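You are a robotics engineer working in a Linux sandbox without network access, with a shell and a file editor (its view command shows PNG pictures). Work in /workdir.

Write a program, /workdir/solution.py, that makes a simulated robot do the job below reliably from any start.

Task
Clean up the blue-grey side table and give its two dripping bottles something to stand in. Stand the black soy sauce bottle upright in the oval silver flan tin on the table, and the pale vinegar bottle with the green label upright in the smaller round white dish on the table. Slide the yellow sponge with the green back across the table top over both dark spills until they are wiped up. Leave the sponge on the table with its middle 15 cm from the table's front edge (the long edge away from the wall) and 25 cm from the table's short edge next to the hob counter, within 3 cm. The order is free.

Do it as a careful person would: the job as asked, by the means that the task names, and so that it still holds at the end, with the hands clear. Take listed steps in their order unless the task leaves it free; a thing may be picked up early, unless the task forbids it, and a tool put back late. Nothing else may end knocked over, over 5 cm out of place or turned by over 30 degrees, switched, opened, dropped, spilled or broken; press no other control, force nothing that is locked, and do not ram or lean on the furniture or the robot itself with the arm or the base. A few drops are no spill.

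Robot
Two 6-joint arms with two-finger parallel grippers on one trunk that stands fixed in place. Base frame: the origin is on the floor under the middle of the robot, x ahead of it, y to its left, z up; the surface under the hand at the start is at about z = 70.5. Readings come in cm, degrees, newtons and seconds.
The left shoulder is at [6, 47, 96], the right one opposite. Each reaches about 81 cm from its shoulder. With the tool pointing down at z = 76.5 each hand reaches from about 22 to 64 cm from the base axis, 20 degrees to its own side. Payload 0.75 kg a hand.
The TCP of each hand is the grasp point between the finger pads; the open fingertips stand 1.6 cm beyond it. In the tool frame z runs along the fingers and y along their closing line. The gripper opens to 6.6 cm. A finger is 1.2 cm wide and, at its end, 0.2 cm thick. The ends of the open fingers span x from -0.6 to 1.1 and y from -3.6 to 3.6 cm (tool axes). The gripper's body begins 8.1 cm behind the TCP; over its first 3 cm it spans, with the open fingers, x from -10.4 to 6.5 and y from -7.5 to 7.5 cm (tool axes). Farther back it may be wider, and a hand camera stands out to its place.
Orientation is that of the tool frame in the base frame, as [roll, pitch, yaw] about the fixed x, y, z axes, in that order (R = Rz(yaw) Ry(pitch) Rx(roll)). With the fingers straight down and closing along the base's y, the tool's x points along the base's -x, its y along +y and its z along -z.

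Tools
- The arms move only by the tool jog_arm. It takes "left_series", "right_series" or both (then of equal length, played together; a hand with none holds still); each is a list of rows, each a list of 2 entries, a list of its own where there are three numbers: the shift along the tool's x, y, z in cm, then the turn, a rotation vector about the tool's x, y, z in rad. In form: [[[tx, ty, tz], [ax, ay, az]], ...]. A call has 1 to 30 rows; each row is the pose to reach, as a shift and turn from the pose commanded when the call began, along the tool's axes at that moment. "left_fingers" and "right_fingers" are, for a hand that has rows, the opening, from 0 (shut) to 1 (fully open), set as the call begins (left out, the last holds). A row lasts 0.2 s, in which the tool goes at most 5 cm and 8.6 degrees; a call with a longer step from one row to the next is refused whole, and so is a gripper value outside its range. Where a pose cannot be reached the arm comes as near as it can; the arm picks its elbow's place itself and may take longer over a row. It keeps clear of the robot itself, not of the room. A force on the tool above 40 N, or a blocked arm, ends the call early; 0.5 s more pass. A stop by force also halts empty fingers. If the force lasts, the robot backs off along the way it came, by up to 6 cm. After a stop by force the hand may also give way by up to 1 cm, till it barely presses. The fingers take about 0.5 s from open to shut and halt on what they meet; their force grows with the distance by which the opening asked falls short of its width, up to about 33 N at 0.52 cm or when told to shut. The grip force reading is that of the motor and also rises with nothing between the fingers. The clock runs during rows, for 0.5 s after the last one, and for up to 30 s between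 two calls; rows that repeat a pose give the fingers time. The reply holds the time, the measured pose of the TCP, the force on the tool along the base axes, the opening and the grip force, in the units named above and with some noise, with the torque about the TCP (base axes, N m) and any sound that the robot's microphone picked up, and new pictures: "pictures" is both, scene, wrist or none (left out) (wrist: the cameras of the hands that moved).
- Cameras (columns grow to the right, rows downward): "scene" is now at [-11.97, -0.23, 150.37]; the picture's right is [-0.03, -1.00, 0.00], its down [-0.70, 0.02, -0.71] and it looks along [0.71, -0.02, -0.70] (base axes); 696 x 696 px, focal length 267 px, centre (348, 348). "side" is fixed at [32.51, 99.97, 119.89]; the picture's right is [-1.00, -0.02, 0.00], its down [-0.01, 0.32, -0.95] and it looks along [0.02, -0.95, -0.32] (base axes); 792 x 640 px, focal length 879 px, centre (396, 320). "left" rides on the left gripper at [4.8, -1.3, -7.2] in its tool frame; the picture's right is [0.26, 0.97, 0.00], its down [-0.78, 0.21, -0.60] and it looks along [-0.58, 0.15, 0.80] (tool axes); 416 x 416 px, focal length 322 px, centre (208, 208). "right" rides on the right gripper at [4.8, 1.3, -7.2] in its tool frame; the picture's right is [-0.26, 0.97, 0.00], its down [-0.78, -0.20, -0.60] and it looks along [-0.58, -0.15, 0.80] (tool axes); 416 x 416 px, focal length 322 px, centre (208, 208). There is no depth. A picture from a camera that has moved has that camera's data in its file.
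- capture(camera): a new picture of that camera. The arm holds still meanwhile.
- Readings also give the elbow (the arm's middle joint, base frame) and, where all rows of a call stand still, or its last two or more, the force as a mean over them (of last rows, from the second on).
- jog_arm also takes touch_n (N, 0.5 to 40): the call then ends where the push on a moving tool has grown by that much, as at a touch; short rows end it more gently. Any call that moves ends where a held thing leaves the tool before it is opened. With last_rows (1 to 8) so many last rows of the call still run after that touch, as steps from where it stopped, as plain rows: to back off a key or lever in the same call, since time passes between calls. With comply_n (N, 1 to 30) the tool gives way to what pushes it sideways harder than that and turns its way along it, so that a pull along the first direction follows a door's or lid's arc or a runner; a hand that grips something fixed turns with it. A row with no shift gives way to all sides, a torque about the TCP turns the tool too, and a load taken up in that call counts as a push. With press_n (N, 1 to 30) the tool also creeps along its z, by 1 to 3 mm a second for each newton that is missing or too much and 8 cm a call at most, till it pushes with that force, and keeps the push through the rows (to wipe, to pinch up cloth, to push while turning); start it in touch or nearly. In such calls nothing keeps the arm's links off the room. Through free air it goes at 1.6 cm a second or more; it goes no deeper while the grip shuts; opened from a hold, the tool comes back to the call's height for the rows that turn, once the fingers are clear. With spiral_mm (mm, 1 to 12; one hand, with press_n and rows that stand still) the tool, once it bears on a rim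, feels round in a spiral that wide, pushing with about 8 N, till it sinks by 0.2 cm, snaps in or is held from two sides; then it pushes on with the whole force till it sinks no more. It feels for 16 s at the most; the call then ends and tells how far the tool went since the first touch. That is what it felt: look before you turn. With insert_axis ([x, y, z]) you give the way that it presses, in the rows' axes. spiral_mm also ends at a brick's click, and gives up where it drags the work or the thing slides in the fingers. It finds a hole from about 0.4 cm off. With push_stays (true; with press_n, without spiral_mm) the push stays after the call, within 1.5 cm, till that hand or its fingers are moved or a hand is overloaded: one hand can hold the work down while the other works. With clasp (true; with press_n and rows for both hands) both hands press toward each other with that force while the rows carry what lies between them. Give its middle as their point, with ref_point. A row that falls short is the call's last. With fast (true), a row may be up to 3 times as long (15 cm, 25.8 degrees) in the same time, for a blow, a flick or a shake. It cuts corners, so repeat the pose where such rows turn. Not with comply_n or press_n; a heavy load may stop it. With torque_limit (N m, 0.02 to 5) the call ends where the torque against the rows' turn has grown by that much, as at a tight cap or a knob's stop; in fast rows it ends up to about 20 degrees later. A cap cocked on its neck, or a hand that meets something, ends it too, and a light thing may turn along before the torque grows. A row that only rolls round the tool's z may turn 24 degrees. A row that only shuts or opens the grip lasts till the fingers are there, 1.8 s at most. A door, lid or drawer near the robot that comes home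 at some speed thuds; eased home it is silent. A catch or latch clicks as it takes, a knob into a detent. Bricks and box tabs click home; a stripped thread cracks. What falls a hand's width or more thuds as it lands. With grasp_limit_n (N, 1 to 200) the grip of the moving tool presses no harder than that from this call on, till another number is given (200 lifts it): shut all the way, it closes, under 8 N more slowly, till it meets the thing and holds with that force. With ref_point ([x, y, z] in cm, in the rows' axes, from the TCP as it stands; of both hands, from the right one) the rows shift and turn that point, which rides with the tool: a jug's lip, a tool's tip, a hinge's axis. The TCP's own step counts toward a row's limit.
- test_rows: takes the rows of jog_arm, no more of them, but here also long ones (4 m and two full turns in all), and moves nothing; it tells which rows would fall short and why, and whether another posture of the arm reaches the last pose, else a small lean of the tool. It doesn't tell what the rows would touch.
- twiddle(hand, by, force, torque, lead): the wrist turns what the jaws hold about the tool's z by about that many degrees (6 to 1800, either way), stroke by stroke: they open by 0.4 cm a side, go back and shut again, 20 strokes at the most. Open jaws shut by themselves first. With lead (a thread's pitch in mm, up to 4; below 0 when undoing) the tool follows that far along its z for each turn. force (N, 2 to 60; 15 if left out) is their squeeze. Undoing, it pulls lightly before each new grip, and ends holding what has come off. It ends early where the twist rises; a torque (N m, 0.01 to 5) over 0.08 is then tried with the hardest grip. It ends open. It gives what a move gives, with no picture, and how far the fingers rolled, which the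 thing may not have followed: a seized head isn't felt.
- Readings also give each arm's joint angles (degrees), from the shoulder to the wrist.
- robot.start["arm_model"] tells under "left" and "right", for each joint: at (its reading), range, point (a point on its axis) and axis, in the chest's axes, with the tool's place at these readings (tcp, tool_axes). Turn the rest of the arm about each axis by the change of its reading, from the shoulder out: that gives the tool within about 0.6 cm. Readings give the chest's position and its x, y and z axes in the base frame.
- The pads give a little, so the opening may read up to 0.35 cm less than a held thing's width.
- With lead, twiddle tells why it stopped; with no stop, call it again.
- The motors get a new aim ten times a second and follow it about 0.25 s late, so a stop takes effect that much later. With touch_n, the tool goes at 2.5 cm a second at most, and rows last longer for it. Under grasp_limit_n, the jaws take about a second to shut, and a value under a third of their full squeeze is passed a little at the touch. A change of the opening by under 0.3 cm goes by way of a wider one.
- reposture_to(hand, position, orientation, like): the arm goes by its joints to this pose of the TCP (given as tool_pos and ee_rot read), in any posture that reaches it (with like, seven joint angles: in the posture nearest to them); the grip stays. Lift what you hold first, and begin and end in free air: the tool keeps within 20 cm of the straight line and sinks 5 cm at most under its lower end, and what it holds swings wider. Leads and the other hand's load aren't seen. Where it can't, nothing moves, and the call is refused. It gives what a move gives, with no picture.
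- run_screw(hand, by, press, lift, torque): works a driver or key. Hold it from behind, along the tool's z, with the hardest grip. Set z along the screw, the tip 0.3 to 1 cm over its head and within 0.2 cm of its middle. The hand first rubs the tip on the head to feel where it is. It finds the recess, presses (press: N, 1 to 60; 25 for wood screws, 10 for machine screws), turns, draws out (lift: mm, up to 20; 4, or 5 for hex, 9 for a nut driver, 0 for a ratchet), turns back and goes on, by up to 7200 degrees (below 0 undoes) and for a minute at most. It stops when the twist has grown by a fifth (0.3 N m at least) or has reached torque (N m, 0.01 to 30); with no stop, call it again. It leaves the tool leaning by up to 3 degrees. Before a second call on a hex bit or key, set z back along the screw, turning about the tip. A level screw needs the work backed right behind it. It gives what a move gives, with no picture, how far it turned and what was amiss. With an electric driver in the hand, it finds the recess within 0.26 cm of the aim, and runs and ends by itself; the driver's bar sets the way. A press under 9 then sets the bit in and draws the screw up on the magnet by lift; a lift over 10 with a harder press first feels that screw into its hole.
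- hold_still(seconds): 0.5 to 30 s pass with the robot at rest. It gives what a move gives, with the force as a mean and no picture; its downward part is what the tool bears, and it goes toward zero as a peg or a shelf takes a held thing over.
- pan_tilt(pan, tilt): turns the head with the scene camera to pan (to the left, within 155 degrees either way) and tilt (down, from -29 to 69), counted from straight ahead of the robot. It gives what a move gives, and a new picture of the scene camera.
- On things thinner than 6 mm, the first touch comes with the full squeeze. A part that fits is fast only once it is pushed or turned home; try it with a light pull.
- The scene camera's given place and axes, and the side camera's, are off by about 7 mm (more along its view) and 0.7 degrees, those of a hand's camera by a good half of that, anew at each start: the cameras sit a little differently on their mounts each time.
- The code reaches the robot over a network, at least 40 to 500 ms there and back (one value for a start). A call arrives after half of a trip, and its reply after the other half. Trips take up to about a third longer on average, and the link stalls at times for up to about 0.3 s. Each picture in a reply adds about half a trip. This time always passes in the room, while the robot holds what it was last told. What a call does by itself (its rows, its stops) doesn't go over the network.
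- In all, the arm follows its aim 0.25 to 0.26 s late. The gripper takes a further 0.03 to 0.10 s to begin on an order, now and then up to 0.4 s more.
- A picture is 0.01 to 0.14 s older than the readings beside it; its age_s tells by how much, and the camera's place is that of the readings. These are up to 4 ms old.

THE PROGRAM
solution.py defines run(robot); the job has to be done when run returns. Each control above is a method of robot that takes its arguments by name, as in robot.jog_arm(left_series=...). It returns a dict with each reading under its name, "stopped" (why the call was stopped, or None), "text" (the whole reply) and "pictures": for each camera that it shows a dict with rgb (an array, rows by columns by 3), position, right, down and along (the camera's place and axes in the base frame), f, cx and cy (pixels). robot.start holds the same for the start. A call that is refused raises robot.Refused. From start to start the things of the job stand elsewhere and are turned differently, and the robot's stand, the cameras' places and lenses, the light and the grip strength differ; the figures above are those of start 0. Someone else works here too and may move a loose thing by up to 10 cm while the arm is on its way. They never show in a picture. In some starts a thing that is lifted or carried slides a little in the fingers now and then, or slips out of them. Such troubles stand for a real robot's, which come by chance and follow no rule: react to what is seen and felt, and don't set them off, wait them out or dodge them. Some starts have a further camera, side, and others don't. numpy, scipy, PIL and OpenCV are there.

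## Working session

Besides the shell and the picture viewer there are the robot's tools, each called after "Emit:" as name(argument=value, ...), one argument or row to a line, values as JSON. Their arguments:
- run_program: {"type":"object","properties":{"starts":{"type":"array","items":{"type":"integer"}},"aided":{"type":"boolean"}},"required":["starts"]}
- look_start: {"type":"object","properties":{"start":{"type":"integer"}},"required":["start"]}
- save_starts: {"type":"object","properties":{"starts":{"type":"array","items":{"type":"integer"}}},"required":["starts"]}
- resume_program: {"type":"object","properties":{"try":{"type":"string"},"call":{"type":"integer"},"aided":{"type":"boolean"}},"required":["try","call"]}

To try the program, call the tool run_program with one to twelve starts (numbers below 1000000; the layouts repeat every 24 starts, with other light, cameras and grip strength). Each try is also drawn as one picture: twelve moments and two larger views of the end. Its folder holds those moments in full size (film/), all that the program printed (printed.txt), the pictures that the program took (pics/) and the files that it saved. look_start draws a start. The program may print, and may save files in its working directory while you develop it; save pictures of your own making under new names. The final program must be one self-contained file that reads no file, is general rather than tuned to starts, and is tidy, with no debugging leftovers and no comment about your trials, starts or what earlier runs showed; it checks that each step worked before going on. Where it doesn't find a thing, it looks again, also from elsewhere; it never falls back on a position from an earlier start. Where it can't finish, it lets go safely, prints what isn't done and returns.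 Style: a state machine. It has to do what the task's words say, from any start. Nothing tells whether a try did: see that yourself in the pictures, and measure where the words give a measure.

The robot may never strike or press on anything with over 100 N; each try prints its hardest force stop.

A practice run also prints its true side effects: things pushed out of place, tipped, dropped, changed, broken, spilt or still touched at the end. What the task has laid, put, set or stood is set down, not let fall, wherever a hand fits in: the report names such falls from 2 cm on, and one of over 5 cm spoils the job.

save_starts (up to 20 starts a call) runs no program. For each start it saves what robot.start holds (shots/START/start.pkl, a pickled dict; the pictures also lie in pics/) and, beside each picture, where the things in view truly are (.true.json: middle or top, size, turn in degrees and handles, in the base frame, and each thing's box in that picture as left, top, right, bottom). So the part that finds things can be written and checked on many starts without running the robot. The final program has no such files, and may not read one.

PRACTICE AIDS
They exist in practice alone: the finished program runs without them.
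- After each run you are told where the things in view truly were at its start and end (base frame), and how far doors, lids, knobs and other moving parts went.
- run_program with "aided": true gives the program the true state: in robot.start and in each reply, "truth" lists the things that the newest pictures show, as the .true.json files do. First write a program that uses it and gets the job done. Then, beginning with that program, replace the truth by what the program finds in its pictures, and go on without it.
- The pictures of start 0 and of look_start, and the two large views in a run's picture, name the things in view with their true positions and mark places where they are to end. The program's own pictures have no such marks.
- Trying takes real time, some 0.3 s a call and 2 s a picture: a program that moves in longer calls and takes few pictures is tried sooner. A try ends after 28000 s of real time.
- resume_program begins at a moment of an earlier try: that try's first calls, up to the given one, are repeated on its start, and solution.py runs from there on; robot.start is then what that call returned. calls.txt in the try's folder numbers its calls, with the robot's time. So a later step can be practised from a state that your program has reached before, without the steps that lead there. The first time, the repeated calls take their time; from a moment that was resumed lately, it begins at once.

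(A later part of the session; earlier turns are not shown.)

Emit:
run_program(
  starts=[0,3],
  aided=true,
)

```text
start 0: the program ran to its end; ended at 284 s after 147 calls; force stops 1, the hardest at 100 N; side effects: sponge tipped; sponge was dropped, not set down; sponge was laid on the spill, not wiped over it; picture: runs/005_start0/film.png
truly, at the start (base frame, cm): soy sauce bottle middle [38.0, -19.4, 81.5], turned -164.0 degrees; flan mould middle [56.5, -2.3, 72.3], turned 110.0 degrees; cane vinegar bottle middle [45.9, -30.9, 81.5], turned -67.0 degrees; dipping dish middle [63.0, -18.5, 71.7], turned 88.0 degrees; sponge middle [47.5, 22.4, 72.1]; side table top top [58.0, -5.0, 70.5], turned -180.0 degrees
truly, at the end (base frame, cm): soy sauce bottle middle [56.3, -2.2, 81.9], turned -164.0 degrees; flan mould middle [56.4, -2.3, 72.3], turned 110.0 degrees; cane vinegar bottle middle [62.7, -18.4, 82.5], turned -63.0 degrees; dipping dish middle [62.9, -18.4, 71.7], turned 89.0 degrees; sponge middle [28.4, 38.2, 73.8]; side table top top [58.0, -5.0, 70.5], turned -180.0 degrees
.01 -1.23] foot [ 45.61 -31.76   4.78]
   135 fit watch_bottle 0.91 0.90 [ 46.29 -31.74  75.28] [-0.  -0.6 -0. ] from [ 45.61 -31.76  75.28]
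   135 survey caddy [74.8 29.2] dish [ 62.7 -19.4] soy [56.2 -3. ] z0.4 lean 0.6 spare bottle [ 65.3 -36. ] tin [56.2 -3. ] 106 vinegar [ 46.3 -31.7] z4.8 lean 1.2 {'tin': 1.0, 'dish': 1.0} mark [42.1 24.4] [([34.8, 19.4], 37), ([33.8, 5.4], 32)]
   136 r t 265.6 at [ 63.33 -18.98  95.59] miss [-0.06  0.12  0.28] [-0.1 -0.4 -0.4] F [-16.3, -8.4, -5.2] w 2.47 33.3 j [-1.9 25.4 10. ]
   137 fit held_cap 0.36 1.00 [ 62.58 -19.31  96.68] [ 0.6 -0.2 -0. ] from [ 62.57 -19.24  96.67]
      cap in hand [-0.28 -0.06 -1.24] foot [ 62.73 -19.36   4.86]
   138 fit watch_bottle 0.99 0.97 [ 62.57 -19.28  75.36] [-0.5  1.1  0. ] from [ 62.73 -19.36  75.36]
   138 survey caddy [74.8 29.3] dish [ 62.7 -19.4] soy [56.3 -3. ] z0.4 lean 0.6 spare bottle [ 65.3 -36. ] tin [56.2 -3. ] 106 vinegar [ 62.6 -19.3] z4.9 lean 1.0 {'tin': 1.0, 'dish': 1.0} mark [42.1 24.4] [([34.8, 19.4], 37), ([33.8, 5.4], 32)]
== stand_bottle 138 t 265.6 real 977
   139 r t 268.8 at [ 63.64 -18.99  93.69] miss [0.25 0.02 0.17] [ 0.2 -0.6 -0.1] F [1.8, 1.7, 1.0] w 2.47 33.4 j [-0.6 19.6  8.6]
   140 r t 270.3 at [ 63.41 -19.01  93.46] miss [ 0.02 -0.   -0.06] [-0.2  0.3  0.2] F [14.4, 6.4, -7.4] w 2.47 32.6 j [ 0.3 20.4  7.5]
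   141 r t 271.8 at [ 63.51 -19.07  92.72] miss [ 0.12 -0.06  0.  ] [ 0.  -0.1 -0.3] F [3.1, 0.7, 2.5] w 2.47 33.2 j [-0.5 18.7  8.6]
   142 r t 273.4 at [ 63.46 -19.13  92.01] miss [ 0.07 -0.12  0.09] [ 0.1 -0.3 -0.2] F [2.4, 1.0, 1.8] w 2.47 33.0 j [-1.  17.3  9. ]
   143 r t 275.1 at [ 63.57 -19.11  91.82] miss [ 0.18 -0.1   0.7 ] [ 0.3 -1.  -0.3] F [2.9, -1.0, 4.2] w 2.47 33.3 j [-1.3 16.   9.3]
   144 fit held_cap 0.36 1.00 [ 62.81 -19.47  92.85] [ 0.9 -0.1 -0. ] from [ 62.81 -19.46  92.85]
      cap in hand [-0.27 -0.07 -1.25] foot [ 63.18 -19.34   1.03]
   145 grip 1 6.6 0.0 [ 63.45 -19.26  91.62]
== look 145 t 277.4 real 1022
   146 r t 282.8 at [ 30.17 -38.06 107.1 ] miss [-0.25  0.03 -0.4 ] [-0.4  1.1 -0.1] F [11.4, 3.6, 4.4] w 6.6 0.1 j [ 5.7 95.1 -3.9]
   147 survey caddy [74.8 29.2] dish [ 62.7 -19.4] soy [56.3 -3. ] z0.4 lean 0.6 spare bottle [ 65.3 -36. ] tin [56.2 -3. ] 106 vinegar [ 62.9 -19.4] z1.0 lean 1.4 {'tin': 1.0, 'dish': 1.0} mark [42.1 24.4] [([34.8, 19.4], 37), ([33.8, 5.4], 32)]
== choose 147 t 282.8 real 1048
Not done: the spills are not both seen wiped up; the sponge is not seen at its place.
real 1048 cpu 12

start 3: the program ran to its end; ended at 175 s after 118 calls; force stops 2, the hardest at 40 N; side effects: sponge tipped; sponge was laid on the spill, not wiped over it; picture: runs/005_start3/film.png
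truly, at the start (base frame, cm): soy sauce bottle middle [38.0, -6.0, 81.5], turned -34.0 degrees; flan mould middle [60.3, 7.5, 72.3], turned -98.0 degrees; cane vinegar bottle middle [41.5, -23.5, 81.5], turned 129.0 degrees; dipping dish middle [48.5, -5.0, 71.7], turned -171.0 degrees; sponge middle [58.5, 23.6, 72.1]; side table top top [58.0, 0.0, 70.5], turned -180.0 degrees; utensil caddy middle [75.0, 35.0, 79.0], turned -180.0 degrees; fish sauce bottle middle [65.0, -30.0, 80.0], turned -180.0 degrees
truly, at the end (base frame, cm): soy sauce bottle middle [57.2, 9.2, 81.9], turned -14.0 degrees; flan mould middle [57.3, 8.3, 72.3], turned -90.0 degrees; cane vinegar bottle middle [48.6, -4.9, 82.5], turned 142.0 degrees; dipping dish middle [48.5, -4.9, 71.7], turned -171.0 degrees; sponge middle [52.1, 26.7, 73.8]; side table top top [58.0, 0.0, 70.5], turned -180.0 degrees
watch_bottle 0.89 0.99 [48.55 -4.   75.79] [0.3 0.5 0. ] from [48.75 -4.11 75.79]
   105 survey caddy [74.7 36. ] dish [49.  -4.8] soy [58.2  9.5] z0.0 lean 0.6 spare bottle [ 66.  -29.8] vinegar [48.6 -4. ] z5.3 lean 1.6 {'tin': 1.0, 'dish': 1.0} mark [43.3 29.7] [([35.5, 24.9], 36), ([34.5, 11.1], 27)]
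   106 r t 160.3 at [49.76 -4.01 95.48] miss [0.12 0.05 0.23] [-0.1 -1.   0.4] F [-2.2, -1.5, 0.9] w 2.36 32.9 j [ 0.2 40.3  0.3]
   107 fit held_cap 0.30 0.77 [49.06 -4.69 96.56] [ 0.5 -0.2 -0. ] from [49.08 -4.69 96.56]
      cap in hand [-0.15 -0.07 -1.48] foot [49.39 -4.76  4.74]
   108 fit watch_bottle 0.86 0.94 [49.28 -4.61 75.24] [0.3 0.2 0. ] from [49.39 -4.76 75.24]
   108 survey caddy [74.7 36. ] dish [49.  -4.8] soy [58.2  9.5] z0.0 lean 0.6 spare bottle [ 66.  -29.8] vinegar [49.3 -4.6] z4.7 lean 0.7 {'tin': 1.0, 'dish': 1.0} mark [43.3 29.7] [([35.5, 24.9], 36), ([34.5, 11.1], 27)]
== stand_bottle 108 t 160.3 real 526
   109 r t 162.2 at [49.65 -3.9  93.58] miss [-0.01  0.16  0.13] [0.2 0.2 0. ] F [2.1, 2.2, 2.8] w 2.36 33.2 j [ 0.9 38.3  0.2]
   110 r t 163.4 at [49.67 -4.12 93.2 ] miss [ 0.01 -0.06 -0.25] [-0.1  0.   0. ] F [16.3, 16.7, -5.1] w 2.36 33.2 j [ 0.6 37.7  0.1]
   111 r t 164.5 at [49.64 -4.02 93.42] miss [-0.02  0.04 -0.03] [0.2 0.4 0. ] F [-1.5, -0.4, -12.7] w 2.36 33.0 j [ 1.1 38.2  0.1]
   112 r t 165.7 at [49.69 -4.09 92.59] miss [ 0.03 -0.03 -0.06] [ 0.  -0.  -0.2] F [2.1, 0.8, 2.4] w 2.36 33.0 j [ 0.4 36.5  0.4]
   113 r t 166.8 at [49.71 -4.11 91.88] miss [ 0.05 -0.05  0.03] [ 0.  -0.1  0. ] F [0.2, 1.6, 2.1] w 2.36 32.7 j [ 0.6 35.3  0.2]
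   114 r t 168.2 at [49.82 -4.07 91.68] miss [ 0.16 -0.01  0.63] [ 0.3 -0.5  0.1] F [-5.2, -3.8, 5.9] w 2.36 32.6 j [ 0.8 34.4 -0.2]
   115 fit held_cap 0.30 0.77 [49.16 -4.78 92.77] [ 0.1 -0.5  0. ] from [49.16 -4.74 92.77]
      cap in hand [-0.13 -0.1  -1.5 ] foot [49.33 -4.68  0.95]
   116 grip 1 6.6 0.0 [49.8  -4.24 91.61]
== look 116 t 169.6 real 553
   117 r t 174.9 at [ 30.31 -38.39 107.2 ] miss [-0.11 -0.25 -0.3 ] [-0.7  1.2  0. ] F [13.6, 4.6, 3.8] w 6.6 0.0 j [  1.4 105.   -2.2]
   118 survey caddy [74.7 36.1] dish [49.  -4.8] soy [58.2  9.5] z0.0 lean 0.6 spare bottle [ 66.  -29.7] vinegar [49.1 -4.7] z1.0 lean 0.4 {'tin': 1.0, 'dish': 1.0} mark [43.3 29.7] [([35.5, 24.9], 36), ([34.5, 11.1], 27)]
== choose 118 t 174.9 real 567
Not done: the soy bottle is not seen upright in the tin; the spills are not both seen wiped up; the sponge is not seen at its place.
real 567 cpu 11
```

```bash
cd /workdir; cut -c1-230 runs/005_start0/printed.txt | head -110
```

```text
== look 0 t 0.0 real 0
   1 l t 4.3 at [ 30.57  38.1  107.32] miss [ 0.15 -0.02 -0.18] [-0.2  0.3 -0.2] F [9.3, -5.1, 4.0] w 6.6 0.1 j [ 0.3 92.1 -0.5]
   3 r t 9.0 at [ 30.51 -38.21 107.47] miss [ 0.09 -0.11 -0.03] [-0.   0.3  0.4] F [10.6, 6.1, 3.9] w 6.6 0.0 j [ 0.1 92.5 -0.7]
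   5 survey caddy [74.8 29.3] dish [ 62.7 -19.3] soy [ 37.7 -20.2] z0.0 lean 0.2 spare bottle [ 65.3 -36.1] sponge [47.4 21.9] 60 tin [56.2 -3. ] 106 vinegar [ 45.7 -31.8] z0.0 lean 0.1 {'tin': 1.0, 'dish': 1.0} mark [42.1 24.4] [
== choose 5 t 10.1 real 27
   plan TAKE_SPONGE sponge left 70 [42.1  24.44 70.5 ] -1.0
== take_sponge 5 t 10.1 real 27
   6 l t 16.6 at [ 49.98  26.02 101.94] miss [ 0.16  0.05 -0.56] [0.1 0.6 0.2] F [-20.5, 5.6, -7.6] w 6.6 0.1 j [  19.7   97.7 -100.7]
   7 survey caddy [74.8 29.3] dish [ 62.7 -19.4] soy [ 37.7 -20.2] z0.0 lean 0.2 spare bottle [ 65.4 -36. ] sponge [47.4 21.9] 59 tin [56.2 -3. ] 106 vinegar [ 45.7 -31.8] z0.0 lean 0.1 {'tin': 1.0, 'dish': 1.0} mark [42.1 24.4] [
   8 l t 20.8 at [49.82 25.97 80.5 ] miss [ 0.    0.   -0.02] [-0.   0.3 -0.3] F [2.7, -0.8, 5.2] w 6.6 0.0 j [  21.6   65.4 -113.2]
   9 survey caddy [82.6 28.3] dish [ 62.7 -19.3] soy [ 37.7 -20.2] z0.0 lean 0.2 spare bottle [ 65.3 -36. ] sponge [47.4 21.9] 60 tin [56.2 -3. ] 106 vinegar [ 45.7 -31.8] z0.0 lean 0.1 {'tin': 1.0, 'dish': 1.0} mark [42.1 24.4] [
   10 fit <genexpr> 1.00 1.00 [47.33 23.13 70.48] [2.1 1.5 1.7] from [47.44 23.26 70.5 ]
      error [-0.08 -0.97 -0.04] [-1.3 -2.3 -1.7] mount 0.99
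   11 l t 24.4 at [45.35 22.67 77.49] miss [-0.25  0.25 -0.59] [0.7 0.3 0.1] F [12.5, -4.0, -7.6] w 6.6 0.0 j [  39.7   32.5 -132.3]
   12 l t 25.9 at [45.55 22.32 77.97] miss [-0.05 -0.1  -0.11] [-0.4 -0.2 -0.1] F [2.3, -1.9, -7.8] w 6.6 0.0 j [  41.2   32.7 -133.7]
   13 l t 30.4 at [48.81 20.71 74.14] miss [ 0.67 -0.22  0.88] [-0.2 -1.6  0.5] F [4.0, 0.4, 6.9] w 6.6 0.1 j [  21.5   56.8 -107.2]
TAKE_SPONGE: a finger has landed on the sponge
== recover 13 t 30.4 real 87
== look 13 t 30.4 real 87
   15 l t 38.7 at [ 30.33  38.25 107.61] miss [-0.09  0.13  0.11] [ 0.7 -0.1  0.7] F [10.9, -4.9, 3.7] w 6.6 0.0 j [-1.9 94.8  1.3]
   16 survey caddy [74.8 29.3] dish [ 62.7 -19.3] soy [ 37.7 -20.2] z0.0 lean 0.2 spare bottle [ 65.3 -36. ] sponge [48.4 21. ] 58 tin [56.2 -3. ] 106 vinegar [ 45.7 -31.8] z0.0 lean 0.0 {'tin': 1.0, 'dish': 1.0} mark [42.1 24.4] 
== choose 16 t 38.7 real 121
   plan TAKE_SPONGE sponge left 70 [42.1  24.44 70.5 ] 1.0
== take_sponge 16 t 38.7 real 121
   17 l t 45.1 at [ 45.87  16.97 102.93] miss [-0.   -0.01  0.43] [-0.5 -0.5 -0.2] F [-14.4, 15.3, -8.5] w 6.6 0.1 j [-19.7  98.2  99.2]
   18 survey caddy [74.8 29.3] dish [ 62.7 -19.3] soy [ 37.7 -20.2] z0.0 lean 0.2 spare bottle [ 65.3 -36.1] sponge [48.4 21. ] 58 tin [56.2 -3. ] 105 vinegar [ 45.7 -31.8] z0.0 lean 0.1 {'tin': 1.0, 'dish': 1.0} mark [42.1 24.4] 
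   19 l t 49.3 at [45.84 16.97 80.5 ] miss [-0.03 -0.01 -0.02] [-0.   0.1  0.2] F [2.5, -2.2, 5.3] w 6.6 0.1 j [-21.4  65.8 111.6]
   20 survey caddy [83.5 32.2] dish [ 62.7 -19.4] soy [ 37.7 -20.2] z0.0 lean 0.2 spare bottle [ 65.3 -36. ] sponge [48.4 21. ] 58 tin [56.2 -3. ] 106 vinegar [ 45.7 -31.8] z0.0 lean 0.1 {'tin': 1.0, 'dish': 1.0} mark [42.1 24.4] 
   21 fit <genexpr> 1.00 1.00 [48.63 20.55 70.88] [ 0.8 -1.8  2.6] from [48.6  20.54 70.5 ]
      error [-0.16 -0.26 -0.28] [-1.7  1.  -2.6] mount 0.99
   22 l t 53.0 at [47.   22.45 77.78] miss [-0.08  0.1  -0.3 ] [-0.   0.2 -0.3] F [10.5, -10.2, -7.5] w 6.6 0.0 j [-46.9  35.2 141.6]
   23 l t 54.5 at [47.33 22.11 78.3 ] miss [ 0.25 -0.24  0.22] [ 0.  -0.2  0.4] F [-2.3, 3.9, -7.5] w 6.6 0.1 j [-46.4  36.4 141.5]
   24 l t 56.0 at [47.13 22.29 78.11] miss [ 0.05 -0.06  0.03] [-0.   0.  -0.1] F [10.1, -10.7, -7.7] w 6.6 0.0 j [-46.6  35.8 141.5]
   25 l t 60.5 at [49.47 20.97 73.14] miss [-0.1   0.18 -0.12] [0.4 0.  0. ] F [-9.5, 6.8, 5.5] w 6.6 0.0 j [-25.8  58.6 114.2]
   26 grip 0.42 4.27 4.6 [49.6  21.01 73.18]
TAKE_SPONGE: the left arm was stopped: stopped in row 4 (left hand): the held thing left the tool; the commanded pose is now the measured one
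== recover 26 t 62.0 real 193
   27 l t 64.1 at [49.62 20.99 77.36] miss [ 0.02 -0.02 -0.41] [ 0.2  0.3 -0.3] F [12.1, -10.0, -8.4] w 2.98 9.9 j [-25.   63.1 111.6]
   28 l t 69.4 at [42.54 24.31 75.93] miss [0.07 0.1  0.17] [-0.2 -0.4  0.1] F [10.8, -6.2, -7.8] w 2.98 9.5 j [-13.6  12.7  15.8]
   29 l t 71.9 at [42.34 24.22 73.25] miss [-0.13  0.01 -0.01] [-0.   0.3  0. ] F [-6.0, 5.3, 9.2] w 2.98 9.7 j [-15.5   9.6  17.9]
   30 l t 73.9 at [42.43 24.12 72.73] miss [-0.04 -0.09  0.27] [-0.1 -0.1 -0.2] F [-6.2, 5.7, 10.8] w 2.95 11.2 j [-19.2   8.5  21.5]
   31 l t 75.6 at [42.64 23.94 72.34] miss [ 0.17 -0.27  0.68] [-0.6 -0.5 -0.3] F [-11.0, 5.4, 18.7] w 3.01 12.9 j [-19.4   7.2  21.6]
   32 grip 1 6.6 0.0 [42.47 23.95 71.99]
   33 l t 81.2 at [43.25 25.28 77.5 ] miss [-0.04 -0.03  0.01] [ 0.1 -0.1 -0.1] F [9.2, -5.2, -10.0] w 6.6 0.1 j [ 54.3  26.1 -54. ]
== look 33 t 81.2 real 303
   34 l t 86.7 at [ 30.54  38.35 107.65] miss [0.12 0.24 0.15] [-0.1 -0.3  0.4] F [9.5, -3.9, 4.0] w 6.6 0.1 j [-1.7 91.9  2.9]
   36 survey caddy [74.8 29.2] dish [ 62.7 -19.3] soy [ 37.7 -20.2] z0.0 lean 0.2 spare bottle [ 65.3 -36.1] sponge [30.  37.8] 155 tin [56.1 -3. ] 106 vinegar [ 45.7 -31.8] z0.0 lean 0.1 {'tin': 1.0, 'dish': 1.0} mark [42.1 24.4]
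== choose 36 t 87.8 real 339
   plan TAKE_SPONGE sponge left 70 [42.1  24.44 70.5 ] 1.0
== take_sponge 36 t 87.8 real 340
   37 l t 91.4 at [ 25.77  39.64 102.49] miss [ 0.09 -0.18 -0.01] [-0.3  0.   0.1] F [7.9, -0.5, 6.0] w 6.6 0.0 j [ 3.3 68.7 -8.8]
   38 survey caddy [74.8 29.2] dish [ 62.7 -19.4] soy [ 37.7 -20.2] z0.0 lean 0.2 spare bottle [ 65.3 -36. ] sponge [30.  37.8] 155 tin [56.2 -3. ] 106 vinegar [ 45.7 -31.8] z0.0 lean 0.0 {'tin': 1.0, 'dish': 1.0} mark [42.1 24.4]
   39 l t 95.6 at [25.38 39.98 79.98] miss [-0.3   0.16 -0.54] [0.6 1.  0.1] F [2.3, 3.0, 5.3] w 6.6 0.1 j [ 24.2   6.2 -31.9]
   40 survey caddy [74.7 29.7] dish [ 62.7 -19.4] soy [ 37.7 -20.2] z0.0 lean 0.2 spare bottle [ 65.4 -36.1] sponge [30.  37.8] 156 tin [56.2 -3. ] 106 vinegar [ 45.7 -31.8] z0.0 lean 0.0 {'tin': 1.0, 'dish': 1.0} mark [42.1 24.4]
   41 fit <genexpr> 1.00 1.00 [29.32 37.81 70.26] [-0.9  1.6  1.3] from [28.86 38.06 70.5 ]
      error [ 0.31 -0.3  -0.12] [ 1.3 -1.2 -1.3] mount 0.99
   42 l t 99.4 at [31.15 39.34 78.06] miss [-0.02  0.04 -0.02] [ 0.4 -0.3 -0.7] F [-8.2, -1.9, 5.4] w 6.6 0.0 j [ 70.3  28.7 -89.9]
   43 l t 104.2 at [29.9  36.96 73.22] miss [-0.03  0.32 -0.04] [0.3 0.6 0.5] F [-4.9, 1.7, 8.8] w 6.6 0.0 j [ 170.5   11.8 -172.3]
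   44 grip 0.42 2.68 3.7 [29.83 37.19 73.19]
   45 l t 109.1 at [29.62 36.95 76.66] miss [-0.31  0.31 -1.1 ] [0.9 0.4 0.2] F [7.7, -1.8, -6.0] w 2.69 3.8 j [ 148.9    2.4 -150.2]
TAKE_SPONGE: the sponge is not in the fingers
== recover 45 t 109.1 real 422
   46 grip 1 6.58 0.0 [29.78 37.45 76.63]
== look 46 t 110.9 real 432
   47 l t 112.6 at [29.57 37.66 80.41] miss [ -0.85  -0.45 -27.09] [ -5.2 -18.   -1.1] F [-1.4, -0.2, -12.3] w 6.58 0.1 j [ 175.6  -10.2 -173.5]
   48 survey caddy [74.8 29.4] dish [ 62.7 -19.4] soy [ 37.7 -20.2] z0.0 lean 0.2 spare bottle [ 65.3 -36.1] tin [56.2 -3. ] 106 vinegar [ 45.7 -31.8] z0.0 lean 0.1 {'tin': 1.0, 'dish': 1.0} mark [42.1 24.4] [([34.8, 19.4], 37), (
== search 48 t 112.6 real 443
   49 r t 116.8 at [ 26.93 -17.29 106.84] miss [ 0.29  0.21 -0.66] [-0.9  0.5 -0.1] F [-7.3, -10.2, -8.0] w 6.6 0.0 j [-0.1 92.9 -0.1]
   50 survey caddy [112.4  55.9] dish [ 47.8 -34.3] soy [ 35.7 -19.3] z0.0 lean 2.7 tin [55.2 -4.4] 101 {'tin': 0.86, 'dish': 0.36} mark [42.1 24.4] [([34.4, 6.8], 31), ([38.0, 20.9], 18)]
   51 r t 120.6 at [ 38.46 -31.94 107.6 ] miss [-0.16 -0.16  0.1 ] [0.4 0.2 0.2] F [-11.6, -4.3, -7.8] w 6.6 0.0 j [ 0.4 93.  -0.6]
   52 survey dish [ 63.2 -18.6] soy [ 38.  -17.1] z0.0 lean 2.7 spare bottle [ 63.2 -36.2] vinegar [ 44.9 -29.5] z0.0 lean 3.1 {'tin': 0.0, 'dish': 1.0} mark [42.1 24.4] []
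   53 r t 124.0 at [ 30.62 -38.23 107.09] miss [ 0.2  -0.13 -0.41] [-0.6 -0.  -0.3] F [8.1, 5.1, 1.9] w 6.6 0.0 j [-0.6 91.6  0.3]
   54 l t 125.3 at [30.8  37.04 78.88] miss [  4.16  19.52 -28.62] [-12.3 -16.6  32.9] F [-8.4, 1.7, 5.5] w 6.58 0.1 j [ 159.9   -2.1 -159.8]
   55 survey caddy [1248.7  -50.3] {'tin': 0.0, 'dish': 0.0} mark [42.1 24.4] [([35.6, 36.0], 56)]
   56 l t 127.7 at [31.82 37.96 76.37] miss [ -6.8    6.17 -31.13] [ -9.4 -21.    8.3] F [4.0, -1.7, 7.9] w 6.58 0.0 j [ 176.4    9.3 -174.5]
   57 survey caddy [12912.4 -2621.3] {'tin': 0.0, 'dish': 0.0} mark [42.1 24.4] [([37.8, 34.6], 100)]
   58 l t 129.8 at [32.29 38.12 72.39] miss [  1.87   0.01 -35.11] [-10.9 -24.8   4.7] F [-12.8, -0.4, 9.2] w 6.54 0.1 j [ 175.5   27.5 -174.1]
SEARCH: the left arm was stopped: stopped in row 3 (left hand): the force on the tool passed its limit at 100 N (the readings are from after the stop); the commanded pose is now the measured one
== recover 58 t 129.8 real 498
== look 58 t 129.8 real 498
   59 l t 132.4 at [32.3  37.86 80.98] miss [  1.88  -0.25 -26.52] [-11.7 -23.8   5.3] F [1.6, 1.0, -1.5] w 6.58 0.1 j [ 105.8    3.2 -103.2]
   61 survey caddy [74.8 29.2] dish [ 62.7 -19.3] soy [ 37.7 -20.2] z0.0 lean 0.2 spare bottle [ 65.3 -36. ] tin [56.2 -3. ] 106 vinegar [ 45.7 -31.8] z0.0 lean 0.0 {'tin': 1.0, 'dish': 1.0} mark [42.1 24.4] [([34.8, 19.4], 37), (
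== search 61 t 135.5 real 520
   62 r t 139.6 at [ 26.75 -17.47 107.11] miss [ 0.11  0.03 -0.39] [-0.5  0.7  0.8] F [-6.5, -10.7, -6.1] w 6.6 0.0 j [ 0.3 93.1 -1.1]
   63 survey caddy [113.   56.6] dish [ 47.7 -34.3] soy [ 35.7 -19.3] z0.0 lean 2.8 tin [55.2 -4.4] 101 {'tin': 0.78, 'dish': 0.33} mark [42.1 24.4] [([34.4, 6.8], 31), ([37.5, 21.0], 24)]
   64 r t 143.4 at [ 38.47 -31.54 107.45] miss [-0.15  0.24 -0.05] [-0.1 -0.  -0.2] F [-11.7, -4.7, -9.0] w 6.6 0.1 j [-0.1 92.8  0.6]
   65 survey dish [ 63.1 -18.6] soy [ 38.  -17.2] z0.0 lean 2.7 spare bottle [ 63.1 -36.2] vinegar [ 44.9 -29.5] z0.0 lean 3.1 {'tin': 0.0, 'dish': 1.0} mark [42.1 24.4] []
   66 r t 147.0 at [ 30.64 -38.11 107.35] miss [ 0.22 -0.01 -0.15] [ 0.  -0.1  0.2] F [11.2, 5.9, 4.6] w 6.6 0.1 j [ 0.  91.8 -0.4]
   67 l t 150.3 at [ 26.96  17.41 106.95] miss [ 0.32 -0.11 -0.55] [1.1 0.2 0.4] F [-6.6, 12.4, -7.8] w 6.58 0.0 j [-0.5 93.1  0.4]
   68 survey dish [ 64.5 -14.8] soy [ 40.2 -17.3] z0.0 lean 1.1 spare bottle [ 65.8 -29.3] tin [57.5  0.5] 112 vinegar [ 48.1 -27.5] z0.0 lean 0.9 {'tin': 1.0, 'dish': 1.0} mark [42.1 24.4] [([35.3, 21.3], 30), ([35.2, 7.4], 29)]
   69 l t 154.1 at [ 38.53  31.61 107.3 ] miss [-0.09 -0.18 -0.2 ] [-0.4  0.2 -0.6] F [-11.6, 4.5, -7.4] w 6.58 0.1 j [ 0.4 92.5 -0.8]
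   70 survey caddy [111.6  30.3] {'tin': 0.0, 'dish': 0.0} mark [42.1 24.4] [([36.5, 20.4], 18), ([36.3, 7.7], 15)]
   71 l t 157.7 at [ 30.49  38.17 107.24] miss [ 0.07  0.06 -0.26] [0.3 0.5 0.4] F [10.8, -4.9, 4.2] w 6.58 0.0 j [-0.1 92.6 -0.1]
== look 71 t 157.7 real 575
   72 survey caddy [74.8 29.2] dish [ 62.7 -19.3] soy [ 37.7 -20.2] z0.0 lean 0.2 spare bottle [ 65.3 -36. ] tin [56.2 -3. ] 106 vinegar [ 45.7 -31.8] z0.0 lean 0.1 {'tin': 1.0, 'dish': 1.0} mark [42.1 24.4] [([34.8, 19.4], 37), (
== search 72 t 157.7 real 577
   73 r t 161.8 at [ 26.52 -17.46 107.57] miss [-0.12  0.04  0.07] [-0.1  0.1 -0.3] F [-6.9, -10.3, -8.1] w 6.6 0.1 j [ 0.  93.2  0.5]
   74 survey caddy [116.9  51.4] dish [ 47.7 -34.2] soy [ 35.6 -19.2] z0.0 lean 2.8 tin [55.1 -4.4] 99 {'tin': 0.84, 'dish': 0.38} mark [42.1 24.4] [([34.3, 6.8], 32), ([37.8, 20.9], 18)]
   75 r t 165.6 at [ 38.55 -31.95 107.31] miss [-0.07 -0.17 -0.19] [-0.1  0.2  0.2] F [-11.7, -3.9, -5.9] w 6.6 0.1 j [ 0.  92.8 -0.5]
   76 survey dish [ 63.2 -18.7] soy [ 38.  -17.1] z0.0 lean 2.6 spare bottle [ 63.3 -36.2] vinegar [ 45.  -29.5] z0.0 lean 3.0 {'tin': 0.0, 'dish': 1.0} mark [42.1 24.4] []
   77 r t 169.2 at [ 30.66 -38.07 107.53] miss [0.24 0.03 0.03] [-0.3  0.1 -0.1] F [10.0, 4.9, 3.5] w 6.6 0.0 j [-0.2 92.3  0.2]
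   78 l t 172.4 at [ 26.45  17.49 107.84] miss [-0.19 -0.03  0.34] [-0.3  0.  -0.1] F [-7.9, 10.5, -8.9] w 6.58 0.1 j [ 0.2 93.3  0.2]
   79 survey dish [ 64.4 -14.7] soy [ 40.1 -17.2] z0.0 lean 1.0 spare bottle [ 66.1 -29.6] tin [57.4  0.6] 111 vinegar [ 48.  -27.5] z0.0 lean 0.8 {'tin': 1.0, 'dish': 1.0} mark [42.1 24.4] [([35.2, 21.3], 30), ([35.2, 7.5], 29)]
   80 l t 176.2 at [ 38.51  31.97 107.43] miss [-0.11  0.18 -0.07] [ 0.  -0.1 -0.2] F [-12.4, 4.4, -7.3] w 6.58 0.1 j [-0.1 92.7 -0.6]
   81 survey caddy [111.5  30.9] {'tin': 0.0, 'dish': 0.0} mark [42.1 24.4] [([36.6, 20.4], 17)]
   82 l t 179.6 at [ 30.65  38.01 107.69] miss [ 0.23 -0.1   0.19] [-0.1 -0.2  0.1] F [9.7, -4.3, 3.9] w 6.58 0.1 j [ 0.  92.7 -0.3]
== look 82 t 179.6 real 630
   83 survey caddy [74.8 29.2] dish [ 62.7 -19.3] soy [ 37.7 -20.2] z0.0 lean 0.2 spare bottle [ 65.3 -36.1] tin [56.2 -3. ] 106 vinegar [ 45.7 -31.8] z0.0 lean 0.1 {'tin': 1.0, 'dish': 1.0} mark [42.1 24.4] [([34.8, 19.4], 37), (
== choose 83 t 179.6 real 633
   plan TAKE_BOTTLE soy right 40 [56.16 -3.01 70.5 ] 0
```

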